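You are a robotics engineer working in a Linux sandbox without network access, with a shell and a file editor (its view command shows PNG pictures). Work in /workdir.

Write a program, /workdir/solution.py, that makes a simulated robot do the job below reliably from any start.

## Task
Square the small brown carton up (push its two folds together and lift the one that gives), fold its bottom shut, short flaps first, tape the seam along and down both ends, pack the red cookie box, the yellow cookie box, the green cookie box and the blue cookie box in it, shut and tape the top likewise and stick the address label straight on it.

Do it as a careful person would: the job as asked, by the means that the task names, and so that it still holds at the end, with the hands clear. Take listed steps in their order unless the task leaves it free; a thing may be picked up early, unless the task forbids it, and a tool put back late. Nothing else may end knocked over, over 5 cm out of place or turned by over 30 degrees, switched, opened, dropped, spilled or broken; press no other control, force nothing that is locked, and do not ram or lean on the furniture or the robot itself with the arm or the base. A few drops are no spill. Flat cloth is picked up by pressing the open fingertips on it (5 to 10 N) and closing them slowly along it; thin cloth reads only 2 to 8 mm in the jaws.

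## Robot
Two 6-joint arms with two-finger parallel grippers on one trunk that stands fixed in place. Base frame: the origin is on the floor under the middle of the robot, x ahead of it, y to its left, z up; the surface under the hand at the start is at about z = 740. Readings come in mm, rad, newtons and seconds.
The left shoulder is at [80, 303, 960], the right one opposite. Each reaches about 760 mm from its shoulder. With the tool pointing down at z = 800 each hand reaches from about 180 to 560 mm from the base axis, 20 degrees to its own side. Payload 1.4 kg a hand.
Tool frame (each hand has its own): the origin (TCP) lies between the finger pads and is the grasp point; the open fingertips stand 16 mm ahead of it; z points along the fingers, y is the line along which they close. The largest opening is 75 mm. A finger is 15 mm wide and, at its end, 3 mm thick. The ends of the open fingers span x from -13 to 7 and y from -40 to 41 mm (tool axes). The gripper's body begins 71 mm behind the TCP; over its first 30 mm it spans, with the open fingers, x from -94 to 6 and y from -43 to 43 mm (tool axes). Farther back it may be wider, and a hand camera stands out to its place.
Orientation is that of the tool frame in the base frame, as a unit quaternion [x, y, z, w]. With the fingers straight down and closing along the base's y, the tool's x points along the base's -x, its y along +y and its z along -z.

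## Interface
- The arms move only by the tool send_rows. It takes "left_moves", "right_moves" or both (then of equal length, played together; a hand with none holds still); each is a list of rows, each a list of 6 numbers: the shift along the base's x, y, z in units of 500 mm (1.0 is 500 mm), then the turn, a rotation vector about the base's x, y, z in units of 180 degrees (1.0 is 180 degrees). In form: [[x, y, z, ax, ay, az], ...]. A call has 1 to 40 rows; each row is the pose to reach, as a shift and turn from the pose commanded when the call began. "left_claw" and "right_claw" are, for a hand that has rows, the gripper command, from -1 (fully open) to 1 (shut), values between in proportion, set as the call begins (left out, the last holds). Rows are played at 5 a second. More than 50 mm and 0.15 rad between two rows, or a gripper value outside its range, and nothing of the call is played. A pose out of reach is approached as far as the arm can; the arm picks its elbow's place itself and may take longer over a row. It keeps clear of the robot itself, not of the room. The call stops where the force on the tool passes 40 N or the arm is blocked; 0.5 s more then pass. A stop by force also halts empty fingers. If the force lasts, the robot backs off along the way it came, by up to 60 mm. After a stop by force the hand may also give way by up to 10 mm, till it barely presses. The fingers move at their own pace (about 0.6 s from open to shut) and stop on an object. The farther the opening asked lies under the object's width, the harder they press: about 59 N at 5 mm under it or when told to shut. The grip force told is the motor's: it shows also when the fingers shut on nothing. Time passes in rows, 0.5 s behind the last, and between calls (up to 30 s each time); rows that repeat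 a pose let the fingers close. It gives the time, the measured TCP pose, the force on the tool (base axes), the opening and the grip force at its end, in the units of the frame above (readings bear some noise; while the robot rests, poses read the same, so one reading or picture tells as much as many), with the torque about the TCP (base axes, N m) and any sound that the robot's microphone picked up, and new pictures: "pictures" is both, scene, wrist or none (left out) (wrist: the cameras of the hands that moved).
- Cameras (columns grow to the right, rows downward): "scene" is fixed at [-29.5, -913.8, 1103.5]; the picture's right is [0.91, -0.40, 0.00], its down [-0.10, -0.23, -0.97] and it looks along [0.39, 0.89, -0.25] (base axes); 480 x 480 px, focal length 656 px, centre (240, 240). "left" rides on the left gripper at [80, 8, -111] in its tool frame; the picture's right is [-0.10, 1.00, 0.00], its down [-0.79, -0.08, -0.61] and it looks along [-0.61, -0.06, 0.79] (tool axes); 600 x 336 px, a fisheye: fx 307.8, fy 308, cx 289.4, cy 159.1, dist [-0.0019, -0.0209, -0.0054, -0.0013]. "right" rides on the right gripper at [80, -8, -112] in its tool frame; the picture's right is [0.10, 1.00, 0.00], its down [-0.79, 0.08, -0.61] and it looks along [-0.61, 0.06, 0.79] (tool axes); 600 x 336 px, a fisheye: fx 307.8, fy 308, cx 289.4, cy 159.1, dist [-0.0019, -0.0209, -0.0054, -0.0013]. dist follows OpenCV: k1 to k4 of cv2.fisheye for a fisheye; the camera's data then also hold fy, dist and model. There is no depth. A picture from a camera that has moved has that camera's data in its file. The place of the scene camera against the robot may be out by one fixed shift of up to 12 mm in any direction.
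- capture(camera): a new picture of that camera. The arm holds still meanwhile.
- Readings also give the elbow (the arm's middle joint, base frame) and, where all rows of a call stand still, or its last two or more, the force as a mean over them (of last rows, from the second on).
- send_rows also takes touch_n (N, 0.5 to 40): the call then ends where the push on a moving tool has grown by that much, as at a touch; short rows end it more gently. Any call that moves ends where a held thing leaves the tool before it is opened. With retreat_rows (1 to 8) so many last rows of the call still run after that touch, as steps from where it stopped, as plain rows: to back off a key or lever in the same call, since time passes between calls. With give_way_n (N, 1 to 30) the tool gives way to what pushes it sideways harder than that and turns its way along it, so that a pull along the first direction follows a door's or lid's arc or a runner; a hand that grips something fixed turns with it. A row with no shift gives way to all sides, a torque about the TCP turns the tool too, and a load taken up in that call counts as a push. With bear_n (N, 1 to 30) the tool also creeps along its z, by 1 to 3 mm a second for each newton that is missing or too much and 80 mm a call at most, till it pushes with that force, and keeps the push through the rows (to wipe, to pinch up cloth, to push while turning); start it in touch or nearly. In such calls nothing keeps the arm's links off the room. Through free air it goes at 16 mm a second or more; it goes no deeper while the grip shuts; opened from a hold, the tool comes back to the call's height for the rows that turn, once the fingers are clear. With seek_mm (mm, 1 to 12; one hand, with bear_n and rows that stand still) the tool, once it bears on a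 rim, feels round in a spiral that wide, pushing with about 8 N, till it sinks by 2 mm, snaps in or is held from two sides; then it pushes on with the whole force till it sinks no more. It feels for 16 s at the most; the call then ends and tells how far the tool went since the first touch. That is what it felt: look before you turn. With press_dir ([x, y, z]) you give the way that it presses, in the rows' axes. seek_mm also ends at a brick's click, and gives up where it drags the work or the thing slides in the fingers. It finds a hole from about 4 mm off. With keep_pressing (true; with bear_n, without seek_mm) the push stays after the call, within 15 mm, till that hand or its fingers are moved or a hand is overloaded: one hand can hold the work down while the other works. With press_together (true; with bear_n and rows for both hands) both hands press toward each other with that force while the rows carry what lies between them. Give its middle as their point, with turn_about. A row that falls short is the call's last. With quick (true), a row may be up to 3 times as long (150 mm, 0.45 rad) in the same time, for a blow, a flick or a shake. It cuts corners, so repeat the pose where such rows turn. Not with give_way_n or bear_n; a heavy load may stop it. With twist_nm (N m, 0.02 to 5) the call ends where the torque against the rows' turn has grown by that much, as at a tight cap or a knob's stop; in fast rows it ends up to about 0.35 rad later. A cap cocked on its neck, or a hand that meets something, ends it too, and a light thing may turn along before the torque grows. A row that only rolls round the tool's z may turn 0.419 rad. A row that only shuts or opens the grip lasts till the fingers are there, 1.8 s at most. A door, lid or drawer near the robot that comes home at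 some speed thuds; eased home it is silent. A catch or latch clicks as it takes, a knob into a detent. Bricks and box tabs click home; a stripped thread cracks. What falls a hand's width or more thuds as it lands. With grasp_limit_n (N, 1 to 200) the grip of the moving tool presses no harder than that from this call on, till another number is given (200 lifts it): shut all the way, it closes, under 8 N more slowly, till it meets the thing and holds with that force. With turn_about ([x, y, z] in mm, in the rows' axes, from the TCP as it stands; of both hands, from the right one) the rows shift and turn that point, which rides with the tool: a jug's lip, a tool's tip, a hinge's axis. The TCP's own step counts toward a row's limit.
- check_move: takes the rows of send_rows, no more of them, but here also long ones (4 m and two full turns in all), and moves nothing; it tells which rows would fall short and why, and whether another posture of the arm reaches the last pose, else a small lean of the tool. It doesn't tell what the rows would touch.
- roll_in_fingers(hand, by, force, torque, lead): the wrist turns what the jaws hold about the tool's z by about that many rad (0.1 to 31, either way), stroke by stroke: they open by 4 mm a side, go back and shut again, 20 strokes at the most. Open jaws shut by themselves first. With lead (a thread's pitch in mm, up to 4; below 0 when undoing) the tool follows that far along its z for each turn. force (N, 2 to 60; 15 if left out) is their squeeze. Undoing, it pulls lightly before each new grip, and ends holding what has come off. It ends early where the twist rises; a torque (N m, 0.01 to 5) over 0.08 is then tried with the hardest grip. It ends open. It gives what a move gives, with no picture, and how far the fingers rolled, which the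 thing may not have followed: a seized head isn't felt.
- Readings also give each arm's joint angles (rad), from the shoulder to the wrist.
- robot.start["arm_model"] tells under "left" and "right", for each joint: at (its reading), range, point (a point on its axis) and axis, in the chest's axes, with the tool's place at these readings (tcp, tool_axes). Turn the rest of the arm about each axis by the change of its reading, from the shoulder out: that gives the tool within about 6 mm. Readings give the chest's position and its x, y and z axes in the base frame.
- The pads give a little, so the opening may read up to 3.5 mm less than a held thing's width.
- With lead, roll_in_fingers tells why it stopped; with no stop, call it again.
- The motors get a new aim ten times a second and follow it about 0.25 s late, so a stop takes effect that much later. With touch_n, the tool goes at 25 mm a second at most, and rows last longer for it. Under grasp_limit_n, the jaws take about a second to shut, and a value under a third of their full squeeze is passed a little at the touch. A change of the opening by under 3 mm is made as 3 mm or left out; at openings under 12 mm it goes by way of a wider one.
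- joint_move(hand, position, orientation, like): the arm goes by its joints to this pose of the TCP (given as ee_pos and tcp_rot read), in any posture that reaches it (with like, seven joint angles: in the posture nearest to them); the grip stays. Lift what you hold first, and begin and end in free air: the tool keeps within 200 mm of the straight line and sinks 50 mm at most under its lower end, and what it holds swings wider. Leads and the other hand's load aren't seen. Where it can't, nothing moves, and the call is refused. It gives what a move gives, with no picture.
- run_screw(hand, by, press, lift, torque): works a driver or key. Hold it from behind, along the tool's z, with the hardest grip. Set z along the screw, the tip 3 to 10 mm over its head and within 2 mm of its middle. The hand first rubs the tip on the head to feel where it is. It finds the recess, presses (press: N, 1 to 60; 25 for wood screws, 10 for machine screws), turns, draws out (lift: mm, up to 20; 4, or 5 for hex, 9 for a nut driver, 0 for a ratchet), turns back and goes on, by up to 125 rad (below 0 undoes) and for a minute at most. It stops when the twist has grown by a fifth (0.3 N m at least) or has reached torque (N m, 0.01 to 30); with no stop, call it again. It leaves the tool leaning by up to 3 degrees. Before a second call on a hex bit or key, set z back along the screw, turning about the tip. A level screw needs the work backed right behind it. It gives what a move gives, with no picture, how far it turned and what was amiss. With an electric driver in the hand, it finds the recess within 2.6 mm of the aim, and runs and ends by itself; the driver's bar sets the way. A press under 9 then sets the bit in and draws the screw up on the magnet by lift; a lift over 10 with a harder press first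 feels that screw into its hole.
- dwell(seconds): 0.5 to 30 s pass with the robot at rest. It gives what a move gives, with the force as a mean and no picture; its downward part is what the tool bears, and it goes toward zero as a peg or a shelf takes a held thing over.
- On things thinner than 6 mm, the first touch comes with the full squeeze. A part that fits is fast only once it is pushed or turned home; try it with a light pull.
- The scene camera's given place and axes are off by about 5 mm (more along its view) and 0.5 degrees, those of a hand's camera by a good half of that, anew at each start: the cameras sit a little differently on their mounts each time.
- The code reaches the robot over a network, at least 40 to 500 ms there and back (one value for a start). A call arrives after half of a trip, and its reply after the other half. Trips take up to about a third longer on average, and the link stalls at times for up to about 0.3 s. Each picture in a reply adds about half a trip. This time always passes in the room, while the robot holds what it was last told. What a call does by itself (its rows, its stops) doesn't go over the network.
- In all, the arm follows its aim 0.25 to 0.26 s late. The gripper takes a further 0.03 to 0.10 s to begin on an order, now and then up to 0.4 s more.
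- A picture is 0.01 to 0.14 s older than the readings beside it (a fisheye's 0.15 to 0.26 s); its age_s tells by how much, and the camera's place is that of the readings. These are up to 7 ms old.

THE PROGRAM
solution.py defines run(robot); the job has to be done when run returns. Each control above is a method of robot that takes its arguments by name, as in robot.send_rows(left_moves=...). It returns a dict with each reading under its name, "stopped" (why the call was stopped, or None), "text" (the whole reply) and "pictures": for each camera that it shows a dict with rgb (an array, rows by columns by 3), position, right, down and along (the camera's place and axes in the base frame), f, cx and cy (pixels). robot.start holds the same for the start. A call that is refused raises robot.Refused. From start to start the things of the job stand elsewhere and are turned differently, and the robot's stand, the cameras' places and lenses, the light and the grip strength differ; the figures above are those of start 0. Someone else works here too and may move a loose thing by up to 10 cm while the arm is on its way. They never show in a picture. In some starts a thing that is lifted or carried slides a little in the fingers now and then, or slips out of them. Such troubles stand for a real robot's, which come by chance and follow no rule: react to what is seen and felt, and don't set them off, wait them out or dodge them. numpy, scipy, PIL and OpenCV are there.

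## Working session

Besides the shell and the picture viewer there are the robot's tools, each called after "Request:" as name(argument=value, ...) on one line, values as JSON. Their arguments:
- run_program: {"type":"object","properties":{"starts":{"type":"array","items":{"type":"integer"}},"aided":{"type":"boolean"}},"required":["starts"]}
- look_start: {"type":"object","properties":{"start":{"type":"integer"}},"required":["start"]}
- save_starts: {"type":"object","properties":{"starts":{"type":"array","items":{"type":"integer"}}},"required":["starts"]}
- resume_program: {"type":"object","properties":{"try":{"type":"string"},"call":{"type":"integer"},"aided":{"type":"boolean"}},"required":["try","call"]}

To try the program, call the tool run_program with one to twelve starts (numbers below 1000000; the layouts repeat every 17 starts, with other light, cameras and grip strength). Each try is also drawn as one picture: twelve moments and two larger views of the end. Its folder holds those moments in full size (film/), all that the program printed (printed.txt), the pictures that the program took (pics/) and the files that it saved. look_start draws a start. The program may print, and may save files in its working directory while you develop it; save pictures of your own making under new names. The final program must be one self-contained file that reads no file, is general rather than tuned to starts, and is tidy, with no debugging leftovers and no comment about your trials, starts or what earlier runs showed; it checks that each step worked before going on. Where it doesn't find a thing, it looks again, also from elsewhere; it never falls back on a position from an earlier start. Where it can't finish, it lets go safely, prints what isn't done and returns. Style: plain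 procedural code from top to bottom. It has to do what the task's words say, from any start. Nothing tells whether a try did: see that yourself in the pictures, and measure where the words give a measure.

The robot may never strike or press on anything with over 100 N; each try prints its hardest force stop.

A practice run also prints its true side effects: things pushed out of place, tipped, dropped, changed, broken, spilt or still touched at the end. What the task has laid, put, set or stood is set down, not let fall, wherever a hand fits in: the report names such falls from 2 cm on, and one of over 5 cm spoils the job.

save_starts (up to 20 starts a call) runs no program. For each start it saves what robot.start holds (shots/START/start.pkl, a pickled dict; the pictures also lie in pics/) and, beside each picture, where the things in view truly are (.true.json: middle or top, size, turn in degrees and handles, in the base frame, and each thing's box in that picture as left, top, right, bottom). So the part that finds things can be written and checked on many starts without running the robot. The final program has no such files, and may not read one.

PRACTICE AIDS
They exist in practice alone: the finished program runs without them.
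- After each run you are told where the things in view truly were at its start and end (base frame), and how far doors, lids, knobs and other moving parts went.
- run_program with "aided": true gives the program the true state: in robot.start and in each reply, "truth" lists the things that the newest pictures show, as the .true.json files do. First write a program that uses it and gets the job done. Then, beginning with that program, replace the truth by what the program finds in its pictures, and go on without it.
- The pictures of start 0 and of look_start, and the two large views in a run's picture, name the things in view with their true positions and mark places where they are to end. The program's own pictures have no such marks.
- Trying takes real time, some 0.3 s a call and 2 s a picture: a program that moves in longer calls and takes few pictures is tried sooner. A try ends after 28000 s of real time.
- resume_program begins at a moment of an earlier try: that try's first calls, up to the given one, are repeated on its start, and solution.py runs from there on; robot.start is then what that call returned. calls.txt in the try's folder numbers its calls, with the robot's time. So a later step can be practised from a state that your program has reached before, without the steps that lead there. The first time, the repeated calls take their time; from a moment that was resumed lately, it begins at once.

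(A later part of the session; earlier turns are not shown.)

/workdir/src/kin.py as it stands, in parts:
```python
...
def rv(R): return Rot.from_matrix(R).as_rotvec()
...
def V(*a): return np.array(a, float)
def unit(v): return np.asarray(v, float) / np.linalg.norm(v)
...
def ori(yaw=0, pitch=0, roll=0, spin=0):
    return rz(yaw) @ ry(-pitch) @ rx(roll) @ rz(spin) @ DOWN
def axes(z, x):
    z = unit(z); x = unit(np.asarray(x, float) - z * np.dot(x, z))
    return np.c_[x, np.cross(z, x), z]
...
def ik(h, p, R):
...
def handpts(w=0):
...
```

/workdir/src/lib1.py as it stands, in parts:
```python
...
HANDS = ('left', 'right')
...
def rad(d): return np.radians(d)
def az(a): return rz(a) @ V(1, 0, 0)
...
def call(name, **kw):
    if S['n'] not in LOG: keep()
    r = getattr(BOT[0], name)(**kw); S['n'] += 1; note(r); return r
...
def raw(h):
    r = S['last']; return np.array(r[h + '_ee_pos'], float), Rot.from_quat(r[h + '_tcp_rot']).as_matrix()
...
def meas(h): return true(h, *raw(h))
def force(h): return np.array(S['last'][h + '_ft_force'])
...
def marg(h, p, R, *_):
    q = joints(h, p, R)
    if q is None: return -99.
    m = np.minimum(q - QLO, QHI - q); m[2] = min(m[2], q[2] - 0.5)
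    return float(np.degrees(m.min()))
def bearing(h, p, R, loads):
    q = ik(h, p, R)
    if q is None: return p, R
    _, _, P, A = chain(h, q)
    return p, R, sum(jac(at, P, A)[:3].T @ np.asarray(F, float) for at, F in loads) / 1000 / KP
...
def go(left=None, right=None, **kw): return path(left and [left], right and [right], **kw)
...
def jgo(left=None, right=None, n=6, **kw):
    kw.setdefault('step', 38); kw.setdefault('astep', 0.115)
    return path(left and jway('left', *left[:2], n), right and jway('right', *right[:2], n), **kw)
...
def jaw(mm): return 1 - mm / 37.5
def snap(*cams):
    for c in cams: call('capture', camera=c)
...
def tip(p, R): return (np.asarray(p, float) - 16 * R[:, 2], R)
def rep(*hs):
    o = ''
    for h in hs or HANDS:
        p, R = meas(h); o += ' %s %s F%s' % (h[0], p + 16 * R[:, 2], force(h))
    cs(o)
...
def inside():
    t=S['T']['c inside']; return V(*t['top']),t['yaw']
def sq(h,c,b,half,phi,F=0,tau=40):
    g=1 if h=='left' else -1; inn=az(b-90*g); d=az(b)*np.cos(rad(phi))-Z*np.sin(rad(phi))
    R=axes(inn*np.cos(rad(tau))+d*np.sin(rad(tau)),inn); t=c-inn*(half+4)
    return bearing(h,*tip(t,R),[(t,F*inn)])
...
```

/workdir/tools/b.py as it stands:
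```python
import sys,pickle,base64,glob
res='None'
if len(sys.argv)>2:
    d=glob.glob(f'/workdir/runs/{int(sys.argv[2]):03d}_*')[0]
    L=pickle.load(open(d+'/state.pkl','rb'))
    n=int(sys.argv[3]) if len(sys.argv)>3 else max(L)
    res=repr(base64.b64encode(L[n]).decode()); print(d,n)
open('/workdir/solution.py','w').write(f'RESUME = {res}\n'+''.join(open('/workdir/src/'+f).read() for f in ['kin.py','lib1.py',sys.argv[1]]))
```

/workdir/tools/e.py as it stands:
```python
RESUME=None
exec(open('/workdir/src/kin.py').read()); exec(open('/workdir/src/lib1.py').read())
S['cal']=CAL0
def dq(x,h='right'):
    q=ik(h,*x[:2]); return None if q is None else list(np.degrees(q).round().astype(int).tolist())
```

```bash
cd /workdir && python3 - <<'E'
import glob
from PIL import Image
P=[f for f in sorted(glob.glob('runs/075_start0/pics/*left.png')) if '/000_' not in f][-2:]
A=Image.new('RGB',(1680,470))
for i,f in enumerate(P): A.paste(Image.open(f).rotate(180).resize((840,470),Image.LANCZOS),(840*(i%2),470*(i//2)))
A.save('view/a.png')
E
cat > src/p1.py <<'E'
def main():
    c,a=inside(); a+=180; c[2]=918; print(c,a)
    def W(p,a,h,F=0): p=p+Z*h; return bearing('right',*tip(p,ori(25+a,20)),[(p,-F*Z)])
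    q=V(385,0,918)
    jgo(right=W(c,a,30),right_claw=jaw(60)); go(right=W(c,a,0,4),step=8,hold=1); go(right=W(q,0,0,4),step=8,astep=.06,hold=1); go(right=meas('right')); go(right=W(q,0,90),pictures='both')
    jgo(right=(V(300,-280,1000),ori(20,30)),right_claw=-1); c,a=inside(); a=(a+270)%180-90; c[2]=855; print(c,a)
    def Q(c,a,half,phi,F=0): return {h:sq(h,c,a,half,phi,F) for h in HANDS}
    jgo(**Q(c+60*Z,a,130,30)); go(**Q(c,a,100,30)); go(**Q(c,a,78,30),step=6,hold=1); rep()
    go(**Q(c,a,76,30,7),step=3,hold=3,pictures='scene'); rep()
    c2=V(385,0,915)
    for phi in (30,60,90,120):
        go(**Q(c2,0,76,phi,7),step=12,astep=.06,hold=1,pictures='scene'); rep()
E
python3 tools/b.py p1.py 71 164
```

```text
/workdir/runs/071_start0 164
```

Request:
resume_program(try="071_start0", call=164, aided=true)

```text
start 0: the program ran to its end; ended at 335 s after 14 calls; force stops 0; side effects: post carton front bottom is still touched; post carton back bottom is still touched; picture: runs/076_start0/film.png
truly, at the start (base frame, mm): small brown carton middle [350.0, 84.0, 741.0], turned -99.0 degrees; red cookie box middle [305.0, 311.0, 759.0], turned -77.0 degrees; small brown carton inside top [306.0, 91.0, 818.0], turned -99.0 degrees; yellow cookie box middle [413.0, 425.0, 759.0], turned -144.0 degrees; green cookie box middle [437.0, 292.0, 759.0], turned -54.0 degrees; blue cookie box middle [534.0, 454.0, 759.0], turned 179.0 degrees; address label middle [371.0, -434.0, 815.0], turned -90.0 degrees; small brown carton back bottom flap middle [239.0, -50.0, 750.0], turned to 0.0 degrees (shut 90.0, open 0.0); small brown carton back wall middle [326.0, -64.0, 750.0], turned to 178.0 degrees (shut 90.0, open 0.0); small brown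 carton right wall middle [322.0, -89.0, 744.0], turned to 2.0 degrees (shut 90.0, open 0.0); small brown carton front bottom flap middle [263.0, 98.0, 741.0], turned to 0.0 degrees (shut 90.0, open 0.0); small brown carton left bottom flap middle [271.0, 122.0, 748.0], turned to 0.0 degrees (shut 90.0, open 0.0); small brown carton left wall middle [354.0, 108.0, 748.0], turned to 2.0 degrees (shut 90.0, open 0.0); small brown carton back top flap middle [413.0, -78.0, 750.0], turned to 0.0 degrees (shut 90.0, open 0.0); small brown carton right top flap middle [405.0, -103.0, 744.0], turned to -0.0 degrees (shut 90.0, open 0.0); small brown carton front top flap middle [437.0, 70.0, 741.0], turned to 0.0 degrees (shut 90.0, open 0.0)
truly, at the end (base frame, mm): small brown carton middle [399.0, 72.0, 865.0], turned 174.0 degrees; red cookie box middle [305.0, 311.0, 759.0], turned -77.0 degrees; small brown carton inside top [391.0, -4.0, 910.0], turned 174.0 degrees; yellow cookie box middle [413.0, 425.0, 759.0], turned -144.0 degrees; green cookie box middle [437.0, 292.0, 759.0], turned -54.0 degrees; blue cookie box middle [534.0, 454.0, 759.0], turned 179.0 degrees; address label middle [371.0, -434.0, 815.0], turned -90.0 degrees; small brown carton back bottom flap middle [387.0, -42.0, 915.0], turned to 90.2 degrees (shut 90.0, open 0.0); small brown carton front bottom flap middle [395.0, 35.0, 915.0], turned to 90.2 degrees (shut 90.0, open 0.0); small brown carton back wall middle [383.0, -80.0, 865.0], turned to 90.2 degrees (shut 90.0, open 0.0); small brown carton left bottom flap middle [454.0, -11.0, 912.0], turned to 89.9 degrees (shut 90.0, open 0.0); small brown carton right bottom flap middle [328.0, 3.0, 912.0], turned to 89.9 degrees (shut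 90.0, open 0.0); small brown carton left wall middle [492.0, -15.0, 865.0], turned to 89.8 degrees (shut 90.0, open 0.0); small brown carton right wall middle [290.0, 7.0, 865.0], turned to 89.8 degrees (shut 90.0, open 0.0); small brown carton front top flap middle [399.0, 72.0, 778.0], turned to 0.8 degrees (shut 90.0, open 0.0); small brown carton back top flap middle [383.0, -80.0, 778.0], turned to 0.4 degrees (shut 90.0, open 0.0)
truly, parts that move: small brown carton back bottom flap turns from 90 (shut) to 0 (open) degrees: 0 at the start, 0 to 90.3 on the way, 90.2 at the end; small brown carton back wall turns from 90 (shut) to 0 (open) degrees: 178 at the start, 90.2 to 178 on the way, 90.2 at the end; small brown carton right wall turns from 90 (shut) to 0 (open) degrees: 2 at the start, 2 to 89.8 on the way, 89.8 at the end; small brown carton front bottom flap turns from 90 (shut) to 0 (open) degrees: 0 at the start, 0 to 90.3 on the way, 90.2 at the end; small brown carton left bottom flap turns from 90 (shut) to 0 (open) degrees: 0 at the start, 0 to 90 on the way, 89.9 at the end; small brown carton left wall turns from 90 (shut) to 0 (open) degrees: 2 at the start, 2 to 89.8 on the way, 89.8 at the end; small brown carton back top flap turns from 90 (shut) to 0 (open) degrees: 0 at the start, -0.9 to 1.5 on the way, 0.4 at the end; small brown carton right top flap turns from 90 (shut) to 0 (open) degrees: -0 at the start, -0 to -0 on the way, -0 at the end
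[355. -60. 918.] 27.0
[381.  -5. 855.] 3.0
#173  l [377.6  77.3 854.3] F[0.5 0.6 1. ] r [383.3 -87.4 853.2] F[ 0.1 -0.2  0.4] mid [382.  -5. 865.] y-177 t90 th=89.8 
#174  l [376.6  75.3 855.4] F[-0.2  7.8  0.3] r [384.6 -85.3 855.4] F[ 0.  -7.2  1. ] mid [382.  -4. 865.] y-177 t90 th=89.8 
#175  l [388.2  80.2 917. ] F[ 0.8  5.3 -1. ] r [380.2 -79.  911.1] F[ 0.  -7.4 -1.1] mid [390.   0. 869.] y176 t92 th=89.8 
#176  l [388.   80.  917.7] F[-0.7  6.9  0.7] r [378.2 -77.9 911.2] F[-1.5 -7.4 -0.2] mid [392.  -1. 868.] y174 t92 th=89.8 
#177  l [382.   69.8 924.7] F[-1.6 -0.1 -0.9] r [381.9 -69.4 926.4] F[-1.7 -0.4  0.1] mid [391.  -3. 865.] y174 t90 th=89.8 
#178  l [385.6  66.5 933. ] F[-2.   1.8  1.8] r [388.3 -65.6 940.9] F[-2.3 -2.   3.7] mid [391.  -4. 865.] y174 t90 th=89.8 
calls 178
```

View /workdir/view/a.png

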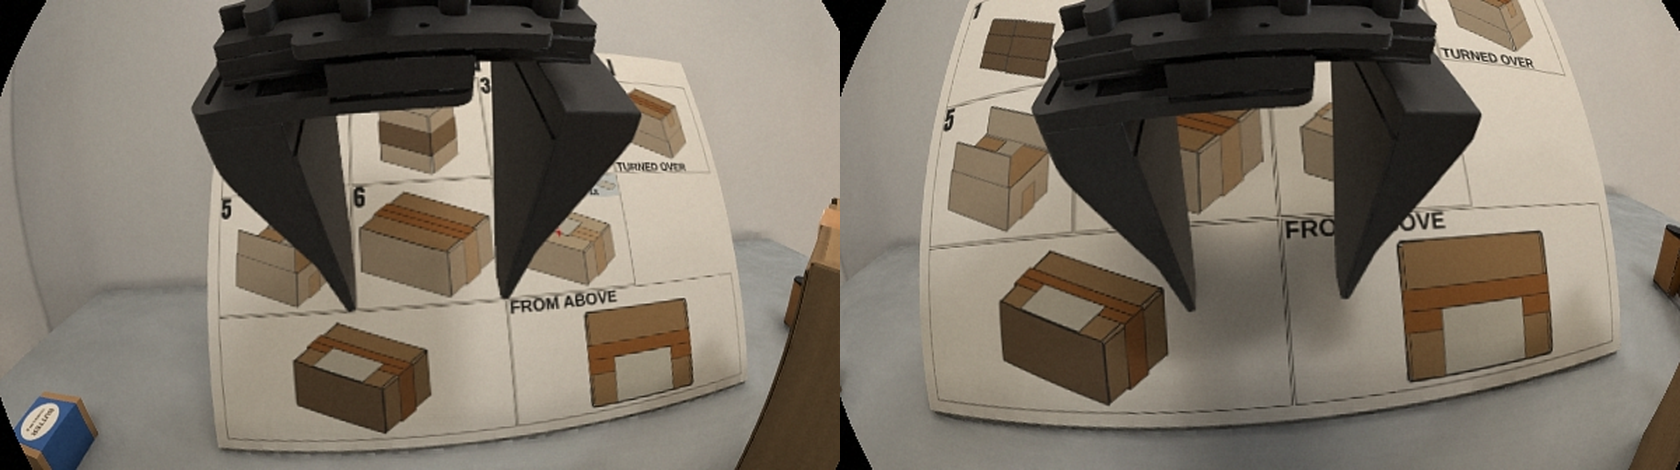

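```bash
cd /workdir
cat > /tmp/a.py <<'E'
exec(open('/workdir/tools/e.py').read())
print(list(range(-90,181,30)))
for c,b in (((350,0),0),((385,0),0)):
  for tau in (-15,-8,0,8,15,22):
    for h in ('right',):
        L=[sq(h,V(*c,880),b,78,phi,0,tau) if tau>0 else None for phi in range(-90,181,30)]
        L=[]
        for phi in range(-90,181,30):
            inn=V(0,1,0); d=az(b)*np.cos(rad(phi))-Z*np.sin(rad(phi)); R=axes(inn*np.cos(rad(tau))+d*np.sin(rad(tau)),-d); L.append(tip(V(*c,880)-inn*82,R))
        print(c,tau,' '.join('%3.0f'%marg(h,*x) for x in L),'  ',*[dq(x)[3:] for x in L[1:-1:2]])
E
python3 /tmp/a.py
```

```text
[-90, -60, -30, 0, 30, 60, 90, 120, 150, 180]
(350, 0) -15  15  10   5 -47 -85 -80 -70 -62 -51 -29    [30, 13, -53] [125, 7, -90] [-177, 13, -127] [-159, 24, -117]
(350, 0) -8   9   5   1 -41 -82 -68 -60 -53 -43 -23    [-2, 8, -32] [119, 1, -90] [-163, 8, -148] [-150, 15, -123]
(350, 0) 0   2   3   3   2  -2 -32 -62 -32 -20 -17    [-92, 7, 30] [-95, 6, 90] [-105, 7, 150] [-116, 8, -150]
(350, 0) 8 -61 -42 -23  -3  10   4  -8 -17 -19 -23    [-139, 12, 65] [-100, 14, 90] [-59, 12, 115] [-13, 7, 139]
(350, 0) 15 -76 -56 -34  -8  17  12   7   6   8 -27    [-153, 19, 73] [-105, 21, 90] [-44, 19, 107] [24, 13, 113]
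(350, 0) 22 -82 -63 -42 -13  21  15  12  13   3 -32    [-161, 26, 77] [-111, 29, 90] [-36, 26, 103] [39, 20, 106]
(385, 0) -15  15  10  -5 -59 -94 -74 -64 -55 -43 -19    [38, 13, -57] [134, 8, -90] [-171, 13, -123] [-152, 22, -115]
(385, 0) -8   8   5   1 -51 -79 -64 -55 -46 -34 -14    [9, 8, -37] [128, 2, -90] [-159, 8, -143] [-143, 14, -121]
(385, 0) 0   3   3   3   3  -2 -32 -62 -32 -11  -9    [-85, 6, 30] [-88, 6, 90] [-98, 6, 150] [-108, 7, -150]
(385, 0) 8 -56 -37 -17   4  10   5  -5 -13 -11 -30    [-133, 12, 66] [-93, 13, 90] [-50, 12, 114] [-1, 7, 134]
(385, 0) 15 -70 -49 -27  -1  17  14   9   9   6 -34    [-146, 18, 75] [-98, 20, 90] [-36, 18, 105] [32, 13, 111]
(385, 0) 22 -75 -56 -34  -5  21  16  14  15  -4 -40    [-153, 25, 78] [-103, 28, 90] [-29, 25, 102] [45, 20, 104]
```

```bash
cd /workdir && cat > /tmp/a.py <<'E'
exec(open('/workdir/tools/e.py').read())
ph=(0,15,30,45,60,90,105,120,135,150);print(ph)
for s in (1,-1):
 for c in ((350,0,800),(385,0,800),(385,0,910),(420,0,860)):
  for tau in (12,18,25):
    h='right';L=[]
    for phi in ph:
        inn=V(0,1,0); d=az(0)*np.cos(rad(phi))-Z*np.sin(rad(phi)); R=axes(inn*np.cos(rad(tau))+d*np.sin(rad(tau)),s*d); L.append(tip(V(*c)-inn*82,R))
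    print(s,c,tau,' '.join('%3.0f'%marg(h,*x) for x in L),' | ',' '.join('%3.0f'%((x[0]+handpts(60)@x[1].T)[:,2].min()-c[2]) for x in L))
E
python3 /tmp/a.py
```

```text
(0, 15, 30, 45, 60, 90, 105, 120, 135, 150)
1 (350, 0, 800) 12 -38 -26 -11   8  17  12  10   8   6   4  |  -55 -51 -55 -67 -75 -75 -77 -75 -67 -55
1 (350, 0, 800) 18 -42 -29 -11  12  24  18  15  13  11   9  |  -55 -49 -46 -55 -60 -58 -61 -60 -55 -46
1 (350, 0, 800) 25 -46 -32 -11  15  24  25  22  19  16  -2  |  -55 -47 -36 -40 -42 -37 -41 -42 -40 -36
1 (385, 0, 800) 12 -28 -16  -0  17  16  12  10   8   6   4  |  -55 -51 -55 -67 -75 -75 -77 -75 -67 -55
1 (385, 0, 800) 18 -32 -18   0  22  23  18  15  13  11  -3  |  -55 -49 -46 -55 -60 -58 -61 -60 -55 -46
1 (385, 0, 800) 25 -36 -21   0  25  31  25  22  19  13 -14  |  -55 -47 -36 -40 -42 -37 -41 -42 -40 -36
1 (385, 0, 910) 12 -10   8  19  17  16  12  10   8   6  -0  |  -55 -51 -55 -67 -75 -75 -77 -75 -67 -55
1 (385, 0, 910) 18 -14   8  22  25  23  18  15  13   7 -16  |  -55 -49 -46 -55 -60 -58 -61 -60 -55 -46
1 (385, 0, 910) 25 -17   8  20  27  31  25  22  18  -3 -27  |  -55 -47 -36 -40 -42 -37 -41 -42 -40 -36
1 (420, 0, 860) 12 -12   3  18  16  15  11  10   8   6  -6  |  -55 -51 -55 -67 -75 -75 -77 -75 -67 -55
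1 (420, 0, 860) 18 -16   2  22  24  22  17  15  13   5 -23  |  -55 -49 -46 -55 -60 -58 -61 -60 -55 -46
1 (420, 0, 860) 25 -20   0  24  33  30  24  22  19  -6 -99  |  -55 -47 -36 -40 -42 -37 -41 -42 -40 -36
-1 (350, 0, 800) 12 -16  -4   8  14  10   3   1  -0   1   5  |  -55 -74 -88 -96 -97 -81 -92 -97 -96 -88
-1 (350, 0, 800) 18 -21  -7   8  17  14  10   9  10  12  11  |  -55 -72 -83 -89 -89 -71 -83 -89 -89 -83
-1 (350, 0, 800) 25 -27 -11   6  18  16  13  13  14  17   9  |  -55 -68 -77 -81 -79 -59 -71 -79 -81 -77
-1 (385, 0, 800) 12  -8   4  14  13  11   5   3   3   5   5  |  -55 -74 -88 -96 -97 -81 -92 -97 -96 -88
-1 (385, 0, 800) 18 -13   1  17  18  15  12  11  12  12  10  |  -55 -72 -83 -89 -89 -71 -83 -89 -89 -83
-1 (385, 0, 800) 25 -18  -2  15  19  17  15  15  16  18   1  |  -55 -68 -77 -81 -79 -59 -71 -79 -81 -77
-1 (385, 0, 910) 12   6  14  14  13  11   5   3   3   5   5  |  -55 -74 -88 -96 -97 -81 -92 -97 -96 -88
-1 (385, 0, 910) 18   3  19  20  18  15  12  11  12  12  -3  |  -55 -72 -83 -89 -89 -71 -83 -89 -89 -83
-1 (385, 0, 910) 25  -1  17  22  19  17  15  15  16   6 -12  |  -55 -68 -77 -81 -79 -59 -71 -79 -81 -77
-1 (420, 0, 860) 12   5  14  13  13  12   7   6   6   7   6  |  -55 -74 -88 -96 -97 -81 -92 -97 -96 -88
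-1 (420, 0, 860) 18   2  17  20  19  16  13  13  14  13  -5  |  -55 -72 -83 -89 -89 -71 -83 -89 -89 -83
-1 (420, 0, 860) 25  -3  14  22  20  18  16  16  17   6 -14  |  -55 -68 -77 -81 -79 -59 -71 -79 -81 -77
```

```bash
cd /workdir && cat >> src/lib1.py <<'E'
def sq(h,c,b,half,phi,F=0,tau=18):
    g=1 if h=='left' else -1; inn=az(b-90*g); d=az(b)*np.cos(rad(phi))-Z*np.sin(rad(phi))
    R=axes(inn*np.cos(rad(tau))+d*np.sin(rad(tau)),d); t=c-inn*(half+2)
    return bearing(h,*tip(t,R),[(t,F*inn)])
E
cat > src/p1.py <<'E'
def main():
    c,a=inside(); a=(a+270)%180-90; c[2]=848; print(c,a)
    def Q(c,a,half,phi,F=0): return {h:sq(h,c,a,half,phi,F) for h in HANDS}
    jgo(**Q(c+70*Z,a,120,35),left_claw=jaw(55),right_claw=jaw(55)); go(**Q(c,a,100,35)); go(**Q(c,a,78,35),step=6,hold=1); rep()
    go(**Q(c,a,76,35,7),step=3,hold=3,pictures='scene'); rep()
    c2=V(385,0,900)
    for phi in (35,65,95,125):
        go(**Q(c2,0,76,phi,7),step=12,astep=.06,hold=1,pictures='scene'); rep()
E
python3 tools/b.py p1.py 76 170
```

```text
/workdir/runs/076_start0 170
```

Request:
resume_program(try="076_start0", call=170, aided=true)

```text
start 0: the program ran to its end; ended at 335 s after 8 calls; force stops 0; side effects: post carton is still touched; post carton back is still touched; picture: runs/077_start0/film.png
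truly, at the start (base frame, mm): small brown carton middle [350.0, 84.0, 741.0], turned -99.0 degrees; red cookie box middle [305.0, 311.0, 759.0], turned -77.0 degrees; small brown carton inside top [306.0, 91.0, 818.0], turned -99.0 degrees; yellow cookie box middle [413.0, 425.0, 759.0], turned -144.0 degrees; green cookie box middle [437.0, 292.0, 759.0], turned -54.0 degrees; blue cookie box middle [534.0, 454.0, 759.0], turned 179.0 degrees; address label middle [371.0, -434.0, 815.0], turned -90.0 degrees; small brown carton back bottom flap middle [239.0, -50.0, 750.0], turned to 0.0 degrees (shut 90.0, open 0.0); small brown carton back wall middle [326.0, -64.0, 750.0], turned to 178.0 degrees (shut 90.0, open 0.0); small brown carton right wall middle [322.0, -89.0, 744.0], turned to 2.0 degrees (shut 90.0, open 0.0); small brown carton front bottom flap middle [263.0, 98.0, 741.0], turned to 0.0 degrees (shut 90.0, open 0.0); small brown carton left bottom flap middle [271.0, 122.0, 748.0], turned to 0.0 degrees (shut 90.0, open 0.0); small brown carton left wall middle [354.0, 108.0, 748.0], turned to 2.0 degrees (shut 90.0, open 0.0); small brown carton back top flap middle [413.0, -78.0, 750.0], turned to 0.0 degrees (shut 90.0, open 0.0); small brown carton right top flap middle [405.0, -103.0, 744.0], turned to -0.0 degrees (shut 90.0, open 0.0); small brown carton front top flap middle [437.0, 70.0, 741.0], turned to 0.0 degrees (shut 90.0, open 0.0)
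truly, at the end (base frame, mm): small brown carton middle [423.0, 77.0, 868.0], turned -180.0 degrees; red cookie box middle [305.0, 311.0, 759.0], turned -77.0 degrees; small brown carton inside top [466.0, 0.0, 876.0], turned -180.0 degrees; yellow cookie box middle [413.0, 425.0, 759.0], turned -144.0 degrees; green cookie box middle [437.0, 292.0, 759.0], turned -54.0 degrees; blue cookie box middle [534.0, 454.0, 759.0], turned 179.0 degrees; address label middle [371.0, -434.0, 815.0], turned -90.0 degrees; small brown carton back wall middle [422.0, -76.0, 868.0], turned to 90.2 degrees (shut 90.0, open 0.0); small brown carton back top flap middle [335.0, -77.0, 853.0], turned to -0.8 degrees (shut 90.0, open 0.0); small brown carton front top flap middle [336.0, 76.0, 853.0], turned to 1.0 degrees (shut 90.0, open 0.0); small brown carton back bottom flap middle [471.0, -39.0, 877.0], turned to 90.2 degrees (shut 90.0, open 0.0); small brown carton front bottom flap middle [472.0, 39.0, 876.0], turned to 90.2 degrees (shut 90.0, open 0.0); small brown carton right wall middle [405.0, 0.0, 968.0], turned to 89.8 degrees (shut 90.0, open 0.0); small brown carton right bottom flap middle [457.0, 0.0, 939.0], turned to 89.9 degrees (shut 90.0, open 0.0); small brown carton right top flap middle [322.0, 1.0, 954.0], turned to -0.0 degrees (shut 90.0, open 0.0); small brown carton left bottom flap middle [479.0, 0.0, 813.0], turned to 89.9 degrees (shut 90.0, open 0.0)
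truly, parts that move: small brown carton back bottom flap turns from 90 (shut) to 0 (open) degrees: 0 at the start, 0 to 90.3 on the way, 90.2 at the end; small brown carton back wall turns from 90 (shut) to 0 (open) degrees: 178 at the start, 90.2 to 178 on the way, 90.2 at the end; small brown carton right wall turns from 90 (shut) to 0 (open) degrees: 2 at the start, 2 to 89.8 on the way, 89.8 at the end; small brown carton front bottom flap turns from 90 (shut) to 0 (open) degrees: 0 at the start, 0 to 90.3 on the way, 90.2 at the end; small brown carton left bottom flap turns from 90 (shut) to 0 (open) degrees: 0 at the start, 0 to 90 on the way, 89.9 at the end; small brown carton left wall turns from 90 (shut) to 0 (open) degrees: 2 at the start, 2 to 89.8 on the way, 89.8 at the end; small brown carton back top flap turns from 90 (shut) to 0 (open) degrees: 0 at the start, -0.9 to 1.5 on the way, -0.8 at the end; small brown carton right top flap turns from 90 (shut) to 0 (open) degrees: -0 at the start, -0 to -0 on the way, -0 at the end
[381.  -5. 848.] 3.0
#173  l [377.5  75.3 846.9] F[-0.6  0.  -0.1] r [381.1 -86.3 845.5] F[-0.6 -0.7  0.8] mid [382.  -6. 865.] y-177 t90 th=89.8 
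#174  l [376.6  72.4 849. ] F[-1.   7.9 -0.5] r [379.6 -83.8 845.6] F[ 0.1 -7.9  0.6] mid [382.  -6. 866.] y-177 t90 th=89.8 
#175  l [386.5  78.2 898.7] F[-0.5  5.5 -0.6] r [381.2 -78.1 896.2] F[-0.1 -7.3 -1.4] mid [386.   0. 916.] y-180 t90 th=89.8 
#176  l [385.9  78.7 899.7] F[-0.9  6.4 -0.2] r [381.3 -77.8 897.3] F[-1.6 -7.2 -0.2] mid [394.   1. 913.] y-179 t91 th=89.8 
#177  l [386.   77.6 900.4] F[-2.6  6.2  0. ] r [384.1 -78.8 900. ] F[-2.2 -5.7  0. ] in [466.   0. 909.] y-180 t90 th=89.8 
#178  l [383.7  78.2 897.7] F[-2.1  4.9 -0.3] r [383.3 -78.3 898.2] F[-3.4 -5.3  0.5] in [466.   0. 876.] y-180 t90 th=89.8 
calls 178
```

```bash
cd /workdir && cat > src/p1.py <<'E'
def main():
    def Q(c,a,half,phi,F=0): return {h:sq(h,c,a,half,phi,F) for h in HANDS}
    def st():
        T=S['now']; w=V(*T['c back wall']['centre']); d=w-V(*T['c back top flap']['centre']); o=''
        for h in HANDS: p,R=meas(h); o+=' %s %s'%(np.degrees(rv(R@S['aim'][h][1].T)),force(h))
        print(S['n'],w,round(np.degrees(np.arctan2(d[0],d[2]))),o)
    c2=V(385,0,905)
    for phi in (35,50,65,80,95,110,125):
        go(**Q(c2,0,76,phi,11),step=12,astep=.05,hold=1,pictures='scene'); st()
    c2[2]=843; go(**Q(c2,0,76,125,11),step=8,hold=1,pictures='scene'); st()
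    go(**Q(c2,0,100,125),step=8,pictures='scene'); st()
    go(**Q(c2,0,100,35)); go(**Q(c2,0,78,35),step=6); go(**Q(c2,0,76,35,11),hold=3,pictures='scene'); st()
    c2=V(385,0,905)
    for phi in (35,65,95,125):
        go(**Q(c2,0,76,phi,11),step=12,astep=.05,hold=1,pictures='scene'); st()
    c2[2]=813; go(**Q(c2,0,76,125,11),step=8,hold=1,pictures='scene'); st()
    go(**Q(c2,0,100,125),step=8,pictures='scene'); st()
    go(**Q(c2+100*Z,0,120,90),pictures='both')
E
python3 tools/b.py p1.py 77 175
```

```text
/workdir/runs/077_start0 175
```

Request:
resume_program(try="077_start0", call=175, aided=true)

```text
start 0: the program ran to its end; ended at 368 s after 19 calls; force stops 0; side effects: none; picture: runs/078_start0/film.png
truly, at the start (base frame, mm): small brown carton middle [350.0, 84.0, 741.0], turned -99.0 degrees; red cookie box middle [305.0, 311.0, 759.0], turned -77.0 degrees; small brown carton inside top [306.0, 91.0, 818.0], turned -99.0 degrees; yellow cookie box middle [413.0, 425.0, 759.0], turned -144.0 degrees; green cookie box middle [437.0, 292.0, 759.0], turned -54.0 degrees; blue cookie box middle [534.0, 454.0, 759.0], turned 179.0 degrees; address label middle [371.0, -434.0, 815.0], turned -90.0 degrees; small brown carton back bottom flap middle [239.0, -50.0, 750.0], turned to 0.0 degrees (shut 90.0, open 0.0); small brown carton back wall middle [326.0, -64.0, 750.0], turned to 178.0 degrees (shut 90.0, open 0.0); small brown carton right wall middle [322.0, -89.0, 744.0], turned to 2.0 degrees (shut 90.0, open 0.0); small brown carton front bottom flap middle [263.0, 98.0, 741.0], turned to 0.0 degrees (shut 90.0, open 0.0); small brown carton left bottom flap middle [271.0, 122.0, 748.0], turned to 0.0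 degrees (shut 90.0, open 0.0); small brown carton left wall middle [354.0, 108.0, 748.0], turned to 2.0 degrees (shut 90.0, open 0.0); small brown carton back top flap middle [413.0, -78.0, 750.0], turned to 0.0 degrees (shut 90.0, open 0.0); small brown carton right top flap middle [405.0, -103.0, 744.0], turned to -0.0 degrees (shut 90.0, open 0.0); small brown carton front top flap middle [437.0, 70.0, 741.0], turned to 0.0 degrees (shut 90.0, open 0.0)
truly, at the end (base frame, mm): small brown carton middle [278.0, 74.0, 865.0], turned -178.0 degrees; small brown carton inside top [280.0, -2.0, 910.0], turned -178.0 degrees; yellow cookie box middle [413.0, 425.0, 759.0], turned -144.0 degrees; green cookie box middle [437.0, 292.0, 759.0], turned -54.0 degrees; blue cookie box middle [534.0, 454.0, 759.0], turned 179.0 degrees; address label middle [371.0, -434.0, 815.0], turned -90.0 degrees; small brown carton back wall middle [282.0, -79.0, 865.0], turned to 90.3 degrees (shut 90.0, open 0.0); small brown carton back bottom flap middle [281.0, -41.0, 915.0], turned to 90.2 degrees (shut 90.0, open 0.0); small brown carton front bottom flap middle [279.0, 36.0, 915.0], turned to 90.2 degrees (shut 90.0, open 0.0); small brown carton left wall middle [382.0, 0.0, 865.0], turned to 89.7 degrees (shut 90.0, open 0.0); small brown carton back top flap middle [282.0, -78.0, 778.0], turned to 1.1 degrees (shut 90.0, open 0.0); small brown carton front top flap middle [278.0, 74.0, 778.0], turned to -0.5 degrees (shut 90.0, open 0.0); small brown carton left top flap middle [381.0, 0.0, 781.0], turned to 1.0 degrees (shut 90.0, open 0.0); red tape gun middle [448.0, -262.0, 769.0], turned 19.0 degrees; small brown carton right wall middle [179.0, -6.0, 865.0], turned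 to 89.7 degrees (shut 90.0, open 0.0); small brown carton right top flap middle [179.0, -5.0, 781.0], turned to 0.3 degrees (shut 90.0, open 0.0)
truly, parts that move: small brown carton back bottom flap turns from 90 (shut) to 0 (open) degrees: 0 at the start, 0 to 90.3 on the way, 90.2 at the end; small brown carton back wall turns from 90 (shut) to 0 (open) degrees: 178 at the start, 90.2 to 178 on the way, 90.3 at the end; small brown carton right wall turns from 90 (shut) to 0 (open) degrees: 2 at the start, 2 to 89.8 on the way, 89.7 at the end; small brown carton front bottom flap turns from 90 (shut) to 0 (open) degrees: 0 at the start, 0 to 90.3 on the way, 90.2 at the end; small brown carton left bottom flap turns from 90 (shut) to 0 (open) degrees: 0 at the start, 0 to 90 on the way, 89.9 at the end; small brown carton left wall turns from 90 (shut) to 0 (open) degrees: 2 at the start, 2 to 89.8 on the way, 89.7 at the end; small brown carton back top flap turns from 90 (shut) to 0 (open) degrees: 0 at the start, -0.9 to 1.9 on the way, 1.1 at the end; small brown carton right top flap turns from 90 (shut) to 0 (open) degrees: -0 at the start, -0 to 0.3 on the way, 0.3 at the end
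176 [387. -76. 921.] 0  [ 0.  -0.1  0. ] [-0.5 11.5 -1.1] [-0.3  1.1  0.6] [ -0.5 -11.   -2.7]
177 [391. -76. 918.] 15  [ 0.2 -0.3  0.1] [-0.4 10.7 -1.7] [0.1 0.7 0.5] [ -1.4 -11.2  -1. ]
178 [394. -76. 916.] 29  [0.4 0.  0.2] [ 0.5 11.   0.9] [-0.   0.9  0.2] [ -0.6 -10.2   0.4]
179 [294. -76. 865.] 0  [-0.  -0.3 -0.1] [ 0.  11.1 -1.1] [-0.  -0.5  0.5] [ -1.2 -10.1   0.4]
180 [295. -77. 865.] 0  [-0.2  0.2 -0.1] [-3.1 10.7 -0.5] [ 0.3 -0.6  0.4] [ -1.4 -10.9  -0.5]
181 [298. -79. 871.] 3  [-0.3  0.1 -0.5] [-2.5 10.1 -0.6] [ 0.2 -1.5  0.5] [-1.8 -9.5 -0.9]
182 [306. -78. 870.] -2  [-0.2 -0.5 -0.7] [ 1.5 11.9 -0.8] [ 0.5 -1.6  0.2] [-0.8 -9.7 -0.1]
183 [307. -79. 868.] 1  [-9.   4.8  2.6] [-2.4 15.4 11.7] [10.5  2.5 -2.9] [ -1.7 -15.3   8.5]
184 [305. -79. 865.] 0  [-0.2  0.5 -0. ] [-2.  -2.1  0.7] [0.3 0.7 0.1] [ 0.  -0.1  0.1]
187 [304. -78. 865.] 0  [-0.4 -0.5 -0.7] [ 0.2 11.1 -0.7] [0.1 0.  1.1] [ -1.  -10.8   0.3]
188 [300. -79. 925.] 1  [-0.3  0.4 -0.7] [-0.6 12.7 -2.5] [0. 1. 1.] [ -0.9 -12.7  -1.6]
189 [323. -80. 961.] 30  [-0.1 -0.7 -0.3] [-1.6 10.2  1.3] [-0.5  0.1  0.2] [ -2.2 -10.2  -1.4]
190 [280. -81. 865.] 0  [-0.9  0.7 -0.9] [-1.8 10.3 -0.7] [ 0.1 -1.4  0.2] [ -1.9 -10.3  -0.5]
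191 [285. -78. 869.] -3  [-0.2 -0.7 -1.1] [-2.3  7.7 -0.5] [ 0.7 -1.6  0.7] [-1.9 -7.5 -0.2]
192 [292. -80. 870.] 3  [-13.3   7.9   3.7] [-2.7 12.  18.2] [14.7  4.7 -3.8] [ -1.2 -10.7  10.6]
193 [282. -79. 865.] 0  [-0.5  0.1  0.1] [-1.1 -0.9  1. ] [ 0.3 -0.4 -0.1] [-3.   0.6 -0.2]
calls 194
```

```bash
cd /workdir && cat > src/p1.py <<'E'
def main():
    def Q(c,a,half,phi,F=0): return {h:sq(h,c,a,half,phi,F) for h in HANDS}
    def st():
        T=S['now']; w=V(*T['c back wall']['centre']); d=w-V(*T['c back top flap']['centre']); o=''
        for h in HANDS: p,R=meas(h); o+=' %s %s'%(np.degrees(ik(h,*raw(h))).round(),force(h).round())
        print(S['n'],round(S['last']['t'],1),w,round(np.degrees(np.arctan2(d[0],d[2]))),o)
    c2=V(385,0,905)
    call('dwell',seconds=10); snap('scene'); st()
    for phi in (68,71,74,77,80,85,90,95):
        go(**Q(c2,0,76,phi,11),step=12,astep=.05,hold=1,pictures='scene'); st()
E
python3 tools/b.py p1.py 78 178
```

```text
/workdir/runs/078_start0 178
```

Request:
resume_program(try="078_start0", call=178, aided=true)

```text
start 0: the program ran to its end; ended at 353 s after 10 calls; force stops 0; side effects: post carton is still touched; post carton back is still touched; picture: runs/079_start0/film.png
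truly, at the start (base frame, mm): small brown carton middle [350.0, 84.0, 741.0], turned -99.0 degrees; red cookie box middle [305.0, 311.0, 759.0], turned -77.0 degrees; small brown carton inside top [306.0, 91.0, 818.0], turned -99.0 degrees; yellow cookie box middle [413.0, 425.0, 759.0], turned -144.0 degrees; green cookie box middle [437.0, 292.0, 759.0], turned -54.0 degrees; blue cookie box middle [534.0, 454.0, 759.0], turned 179.0 degrees; address label middle [371.0, -434.0, 815.0], turned -90.0 degrees; small brown carton back bottom flap middle [239.0, -50.0, 750.0], turned to 0.0 degrees (shut 90.0, open 0.0); small brown carton back wall middle [326.0, -64.0, 750.0], turned to 178.0 degrees (shut 90.0, open 0.0); small brown carton right wall middle [322.0, -89.0, 744.0], turned to 2.0 degrees (shut 90.0, open 0.0); small brown carton front bottom flap middle [263.0, 98.0, 741.0], turned to 0.0 degrees (shut 90.0, open 0.0); small brown carton left bottom flap middle [271.0, 122.0, 748.0], turned to 0.0 degrees (shut 90.0, open 0.0); small brown carton left wall middle [354.0, 108.0, 748.0], turned to 2.0 degrees (shut 90.0, open 0.0); small brown carton back top flap middle [413.0, -78.0, 750.0], turned to 0.0 degrees (shut 90.0, open 0.0); small brown carton right top flap middle [405.0, -103.0, 744.0], turned to -0.0 degrees (shut 90.0, open 0.0); small brown carton front top flap middle [437.0, 70.0, 741.0], turned to 0.0 degrees (shut 90.0, open 0.0)
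truly, at the end (base frame, mm): small brown carton middle [326.0, 76.0, 843.0], turned -88.0 degrees; yellow cookie box middle [413.0, 425.0, 759.0], turned -144.0 degrees; green cookie box middle [437.0, 292.0, 759.0], turned -54.0 degrees; blue cookie box middle [534.0, 454.0, 759.0], turned 179.0 degrees; address label middle [371.0, -434.0, 815.0], turned -90.0 degrees; small brown carton front bottom flap middle [377.0, 40.0, 843.0], turned to 90.2 degrees (shut 90.0, open 0.0); small brown carton back bottom flap middle [379.0, -37.0, 843.0], turned to 90.2 degrees (shut 90.0, open 0.0); small brown carton back wall middle [331.0, -77.0, 843.0], turned to 90.2 degrees (shut 90.0, open 0.0); small brown carton right wall middle [328.0, -1.0, 945.0], turned to 89.8 degrees (shut 90.0, open 0.0); small brown carton front top flap middle [238.0, 73.0, 843.0], turned to 1.0 degrees (shut 90.0, open 0.0); small brown carton back top flap middle [243.0, -80.0, 843.0], turned to -0.9 degrees (shut 90.0, open 0.0); small brown carton right top flap middle [244.0, -3.0, 945.0], turned to 0.1 degrees (shut 90.0, open 0.0); small brown carton left wall middle [328.0, 0.0, 741.0], turned to 89.8 degrees (shut 90.0, open 0.0); red tape gun middle [448.0, -262.0, 769.0], turned 19.0 degrees; small brown carton left top flap middle [244.0, -3.0, 742.0], turned to 1.2 degrees (shut 90.0, open 0.0); carton leaflet middle [651.0, 85.0, 873.0], turned -93.0 degrees
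truly, parts that move: small brown carton back bottom flap turns from 90 (shut) to 0 (open) degrees: 0 at the start, 0 to 90.3 on the way, 90.2 at the end; small brown carton back wall turns from 90 (shut) to 0 (open) degrees: 178 at the start, 90.2 to 178 on the way, 90.2 at the end; small brown carton right wall turns from 90 (shut) to 0 (open) degrees: 2 at the start, 2 to 89.8 on the way, 89.8 at the end; small brown carton front bottom flap turns from 90 (shut) to 0 (open) degrees: 0 at the start, 0 to 90.3 on the way, 90.2 at the end; small brown carton left bottom flap turns from 90 (shut) to 0 (open) degrees: 0 at the start, 0 to 0 on the way, 0 at the end; small brown carton left wall turns from 90 (shut) to 0 (open) degrees: 2 at the start, 2 to 89.8 on the way, 89.8 at the end; small brown carton back top flap turns from 90 (shut) to 0 (open) degrees: 0 at the start, -0.9 to 0 on the way, -0.9 at the end; small brown carton right top flap turns from 90 (shut) to 0 (open) degrees: -0 at the start, -0 to 0.1 on the way, 0.1 at the end
180 342.9 [394. -76. 916.] 29  [ 12.   9. 139. -15.  26. -66.] [-1. 11.  0.] [ 12.  13. 137. -12.  24. -64.] [ -2. -10.  -1.]
181 344.2 [395. -75. 915.] 33  [ 12.  10. 137. -13.  25. -65.] [-1. 11. -1.] [ 11.  13. 134.  -7.  23. -64.] [ -2. -10.  -1.]
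182 345.4 [397. -75. 916.] 36  [ 12.  11. 135.  -8.  25. -64.] [-3.  9. -0.] [ 11.  14. 132.  -3.  23. -64.] [ -2. -10.  -0.]
183 346.6 [398. -75. 914.] 38  [ 12.  11. 134.  -5.  24. -64.] [-1. 11. -1.] [ 11.  15. 130.  -0.  22. -63.] [ -2. -11.   0.]
184 347.8 [375. -76. 854.] 109  [ 12.  12. 131.  -1.  23. -63.] [-2.  9.  0.] [ 11.  16. 128.   4.  22. -62.] [-1. -9. -1.]
185 349.0 [328. -76. 843.] 90  [ 12.  13. 129.   2.  23. -63.] [-1. 10.  0.] [ 11.  16. 126.   6.  22. -61.] [-1. -9.  0.]
186 350.2 [329. -76. 843.] 90  [ 11.  15. 126.   8.  22. -62.] [-3. 12.  0.] [ 10.  18. 122.  13.  21. -61.] [ -3. -10.  -0.]
187 351.4 [330. -77. 843.] 90  [ 11.  17. 123.  13.  20. -60.] [-2. 11.  1.] [ 10.  20. 118.  18.  20. -60.] [ -1. -11.   0.]
188 352.6 [331. -77. 843.] 90  [ 11.  19. 118.  21.  20. -60.] [-1. 10.  0.] [ 10.  22. 114.  25.  19. -60.] [ -2. -11.   0.]
calls 188
```

```bash
cd /workdir
cat > src/p1.py <<'E'
def main():
    c,a=inside(); a=(a+270)%180-90; c[2]=848; print(c,a)
    def Q(c,a,half,phi,F=0): return {h:sq(h,c,a,half,phi,F) for h in HANDS}
    def st(phi=0):
        T=S['now']; w=V(*T['c back wall']['centre']); d=w-V(*T['c back top flap']['centre']); o=''
        for h in HANDS: p,R=meas(h); o+=' %s %s'%((p+16*R[:,2]),force(h).round())
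        print(S['n'],phi,w,round(np.degrees(np.arctan2(d[0],d[2]))),o)
    jgo(**Q(c+70*Z,a,120,100),left_claw=jaw(55),right_claw=jaw(55)); go(**Q(c,a,100,100)); go(**Q(c,a,78,100),step=6,hold=1)
    go(**Q(c,a,76,100,11),step=3,hold=3,pictures='scene'); st()
    c2=V(385,0,905)
    for phi in (100,90,80,75,70,65,60,55,50,40,30):
        go(**Q(c2,0,76,phi,11),step=12,astep=.06,hold=1,pictures='scene'); st(phi)
E
python3 tools/b.py p1.py 76 170
```

```text
/workdir/runs/076_start0 170
```

Request:
resume_program(try="076_start0", call=170, aided=true)

```text
start 0: the program ran to its end; ended at 340 s after 15 calls; force stops 0; side effects: post carton is still touched; post carton back is still touched; picture: runs/080_start0/film.png
truly, at the start (base frame, mm): small brown carton middle [350.0, 84.0, 741.0], turned -99.0 degrees; red cookie box middle [305.0, 311.0, 759.0], turned -77.0 degrees; small brown carton inside top [306.0, 91.0, 818.0], turned -99.0 degrees; yellow cookie box middle [413.0, 425.0, 759.0], turned -144.0 degrees; green cookie box middle [437.0, 292.0, 759.0], turned -54.0 degrees; blue cookie box middle [534.0, 454.0, 759.0], turned 179.0 degrees; address label middle [371.0, -434.0, 815.0], turned -90.0 degrees; small brown carton back bottom flap middle [239.0, -50.0, 750.0], turned to 0.0 degrees (shut 90.0, open 0.0); small brown carton back wall middle [326.0, -64.0, 750.0], turned to 178.0 degrees (shut 90.0, open 0.0); small brown carton right wall middle [322.0, -89.0, 744.0], turned to 2.0 degrees (shut 90.0, open 0.0); small brown carton front bottom flap middle [263.0, 98.0, 741.0], turned to 0.0 degrees (shut 90.0, open 0.0); small brown carton left bottom flap middle [271.0, 122.0, 748.0], turned to 0.0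 degrees (shut 90.0, open 0.0); small brown carton left wall middle [354.0, 108.0, 748.0], turned to 2.0 degrees (shut 90.0, open 0.0); small brown carton back top flap middle [413.0, -78.0, 750.0], turned to 0.0 degrees (shut 90.0, open 0.0); small brown carton right top flap middle [405.0, -103.0, 744.0], turned to -0.0 degrees (shut 90.0, open 0.0); small brown carton front top flap middle [437.0, 70.0, 741.0], turned to 0.0 degrees (shut 90.0, open 0.0)
truly, at the end (base frame, mm): small brown carton middle [374.0, 77.0, 909.0], turned 180.0 degrees; red cookie box middle [305.0, 311.0, 759.0], turned -77.0 degrees; small brown carton inside top [332.0, 2.0, 929.0], turned 180.0 degrees; yellow cookie box middle [413.0, 425.0, 759.0], turned -144.0 degrees; green cookie box middle [437.0, 292.0, 759.0], turned -54.0 degrees; blue cookie box middle [534.0, 454.0, 759.0], turned 179.0 degrees; address label middle [371.0, -434.0, 815.0], turned -90.0 degrees; small brown carton back wall middle [371.0, -76.0, 910.0], turned to 90.2 degrees (shut 90.0, open 0.0); small brown carton front bottom flap middle [329.0, 40.0, 930.0], turned to 90.2 degrees (shut 90.0, open 0.0); small brown carton back top flap middle [450.0, -79.0, 872.0], turned to -0.9 degrees (shut 90.0, open 0.0); small brown carton back bottom flap middle [327.0, -37.0, 931.0], turned to 90.2 degrees (shut 90.0, open 0.0); small brown carton front top flap middle [454.0, 74.0, 871.0], turned to 1.0 degrees (shut 90.0, open 0.0); small brown carton right bottom flap middle [303.0, 2.0, 872.0], turned to 89.9 degrees (shut 90.0, open 0.0); small brown carton right wall middle [329.0, 0.0, 818.0], turned to 89.8 degrees (shut 90.0, open 0.0); small brown carton left wall middle [417.0, 0.0, 1001.0],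 turned to 89.8 degrees (shut 90.0, open 0.0); small brown carton left top flap middle [493.0, -2.0, 964.0], turned to 0.0 degrees (shut 90.0, open 0.0)
truly, parts that move: small brown carton back bottom flap turns from 90 (shut) to 0 (open) degrees: 0 at the start, 0 to 90.3 on the way, 90.2 at the end; small brown carton back wall turns from 90 (shut) to 0 (open) degrees: 178 at the start, 90.2 to 178 on the way, 90.2 at the end; small brown carton right wall turns from 90 (shut) to 0 (open) degrees: 2 at the start, 2 to 89.8 on the way, 89.8 at the end; small brown carton front bottom flap turns from 90 (shut) to 0 (open) degrees: 0 at the start, 0 to 90.3 on the way, 90.2 at the end; small brown carton left bottom flap turns from 90 (shut) to 0 (open) degrees: 0 at the start, 0 to 90 on the way, 89.9 at the end; small brown carton left wall turns from 90 (shut) to 0 (open) degrees: 2 at the start, 2 to 89.8 on the way, 89.8 at the end; small brown carton back top flap turns from 90 (shut) to 0 (open) degrees: 0 at the start, -0.9 to 0 on the way, -0.9 at the end; small brown carton right top flap turns from 90 (shut) to 0 (open) degrees: -0 at the start, -0 to -0 on the way, -0 at the end
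[381.  -5. 848.] 3.0
174 0 [385. -81. 866.] 0  [376.   72.1 850.1] [-0. 14. -1.] [381.6 -82.9 848.5] [  2. -14.  -1.]
175 100 [389. -75. 923.] 3  [383.3  78.1 900.8] [-2. 11. -2.] [385.7 -76.8 908. ] [  1. -13.  -1.]
176 90 [385. -74. 924.] -6  [383.8  79.  902.4] [ 2. 11. -2.] [383.7 -76.3 908.5] [  2. -11.  -1.]
177 80 [382. -74. 924.] -15  [383.5  78.7 902.4] [ 2. 12. -0.] [383.  -76.2 908.5] [  2. -12.  -1.]
178 75 [379. -75. 923.] -20  [382.8  78.3 902.6] [ 1. 11. -0.] [381.4 -76.9 907.7] [  2. -12.  -0.]
179 70 [377. -74. 921.] -26  [383.5  78.8 903.1] [ 1. 12. -1.] [380.9 -76.3 906.4] [  0. -11.  -1.]
180 65 [376. -74. 920.] -30  [382.8  78.7 903.5] [ 2. 12. -1.] [380.2 -76.3 905.8] [  1. -11.  -0.]
181 60 [375. -75. 919.] -35  [382.8  78.4 903.4] [ 3. 10. -1.] [380.7 -76.6 905.4] [  1. -11.  -0.]
182 55 [374. -75. 916.] -39  [381.5  78.1 902.8] [ 2. 10. -0.] [380.1 -76.9 903.1] [  1. -11.  -1.]
183 50 [373. -75. 916.] -45  [382.   78.5 904. ] [ 0. 12. -0.] [380.5 -76.6 904.1] [ -0. -12.   1.]
184 40 [371. -75. 913.] -54  [382.2  77.9 901.7] [ 0. 12.  2.] [379.7 -77.1 902.4] [ -0. -13.  -0.]
185 30 [371. -76. 910.] -64  [381.1  77.3 902.3] [ 1. 11.  1.] [381.1 -78.  901.1] [ -0. -12.  -0.]
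calls 185
```

```bash
cd /workdir && cat > src/p1.py <<'E'
def main():
    def Q(c,a,half,phi,F=0): return {h:sq(h,c,a,half,phi,F) for h in HANDS}
    def st(phi=0):
        T=S['T']; w=V(*T['c back wall']['centre']); d=w-V(*T['c back top flap']['centre']); o=''
        print(S['n'],phi,w,round(np.degrees(np.arctan2(d[0],d[2]))),end=' | '); return w-17*unit(d)+V(0,76.5,0)
    c=st()
    jgo(**Q(c+70*Z,0,120,100),left_claw=jaw(55),right_claw=jaw(55))
    for (p0,p1),z in zip([(128,38)]*4+[(38,128)]*2,(843,827,843,848,843,827)):
        go(**Q(c,0,105,p0)); go(**Q(c,0,78,p0),step=6,hold=1); go(**Q(c,0,76,p0,9),step=3,hold=3)
        c2=V(395,0,903)
        for phi in np.linspace(p0,p1,4): go(**Q(c2,0,76,phi,9),step=12,astep=.06,hold=1,pictures='scene'); st(phi)
        c2[2]=z; go(**Q(c2,0,76,p1,9),step=8,hold=1); go(**Q(c2,0,105,p1),step=8,pictures='scene'); c=st(); print()
E
python3 tools/b.py p1.py 76 170
```

```text
/workdir/runs/076_start0 170
```

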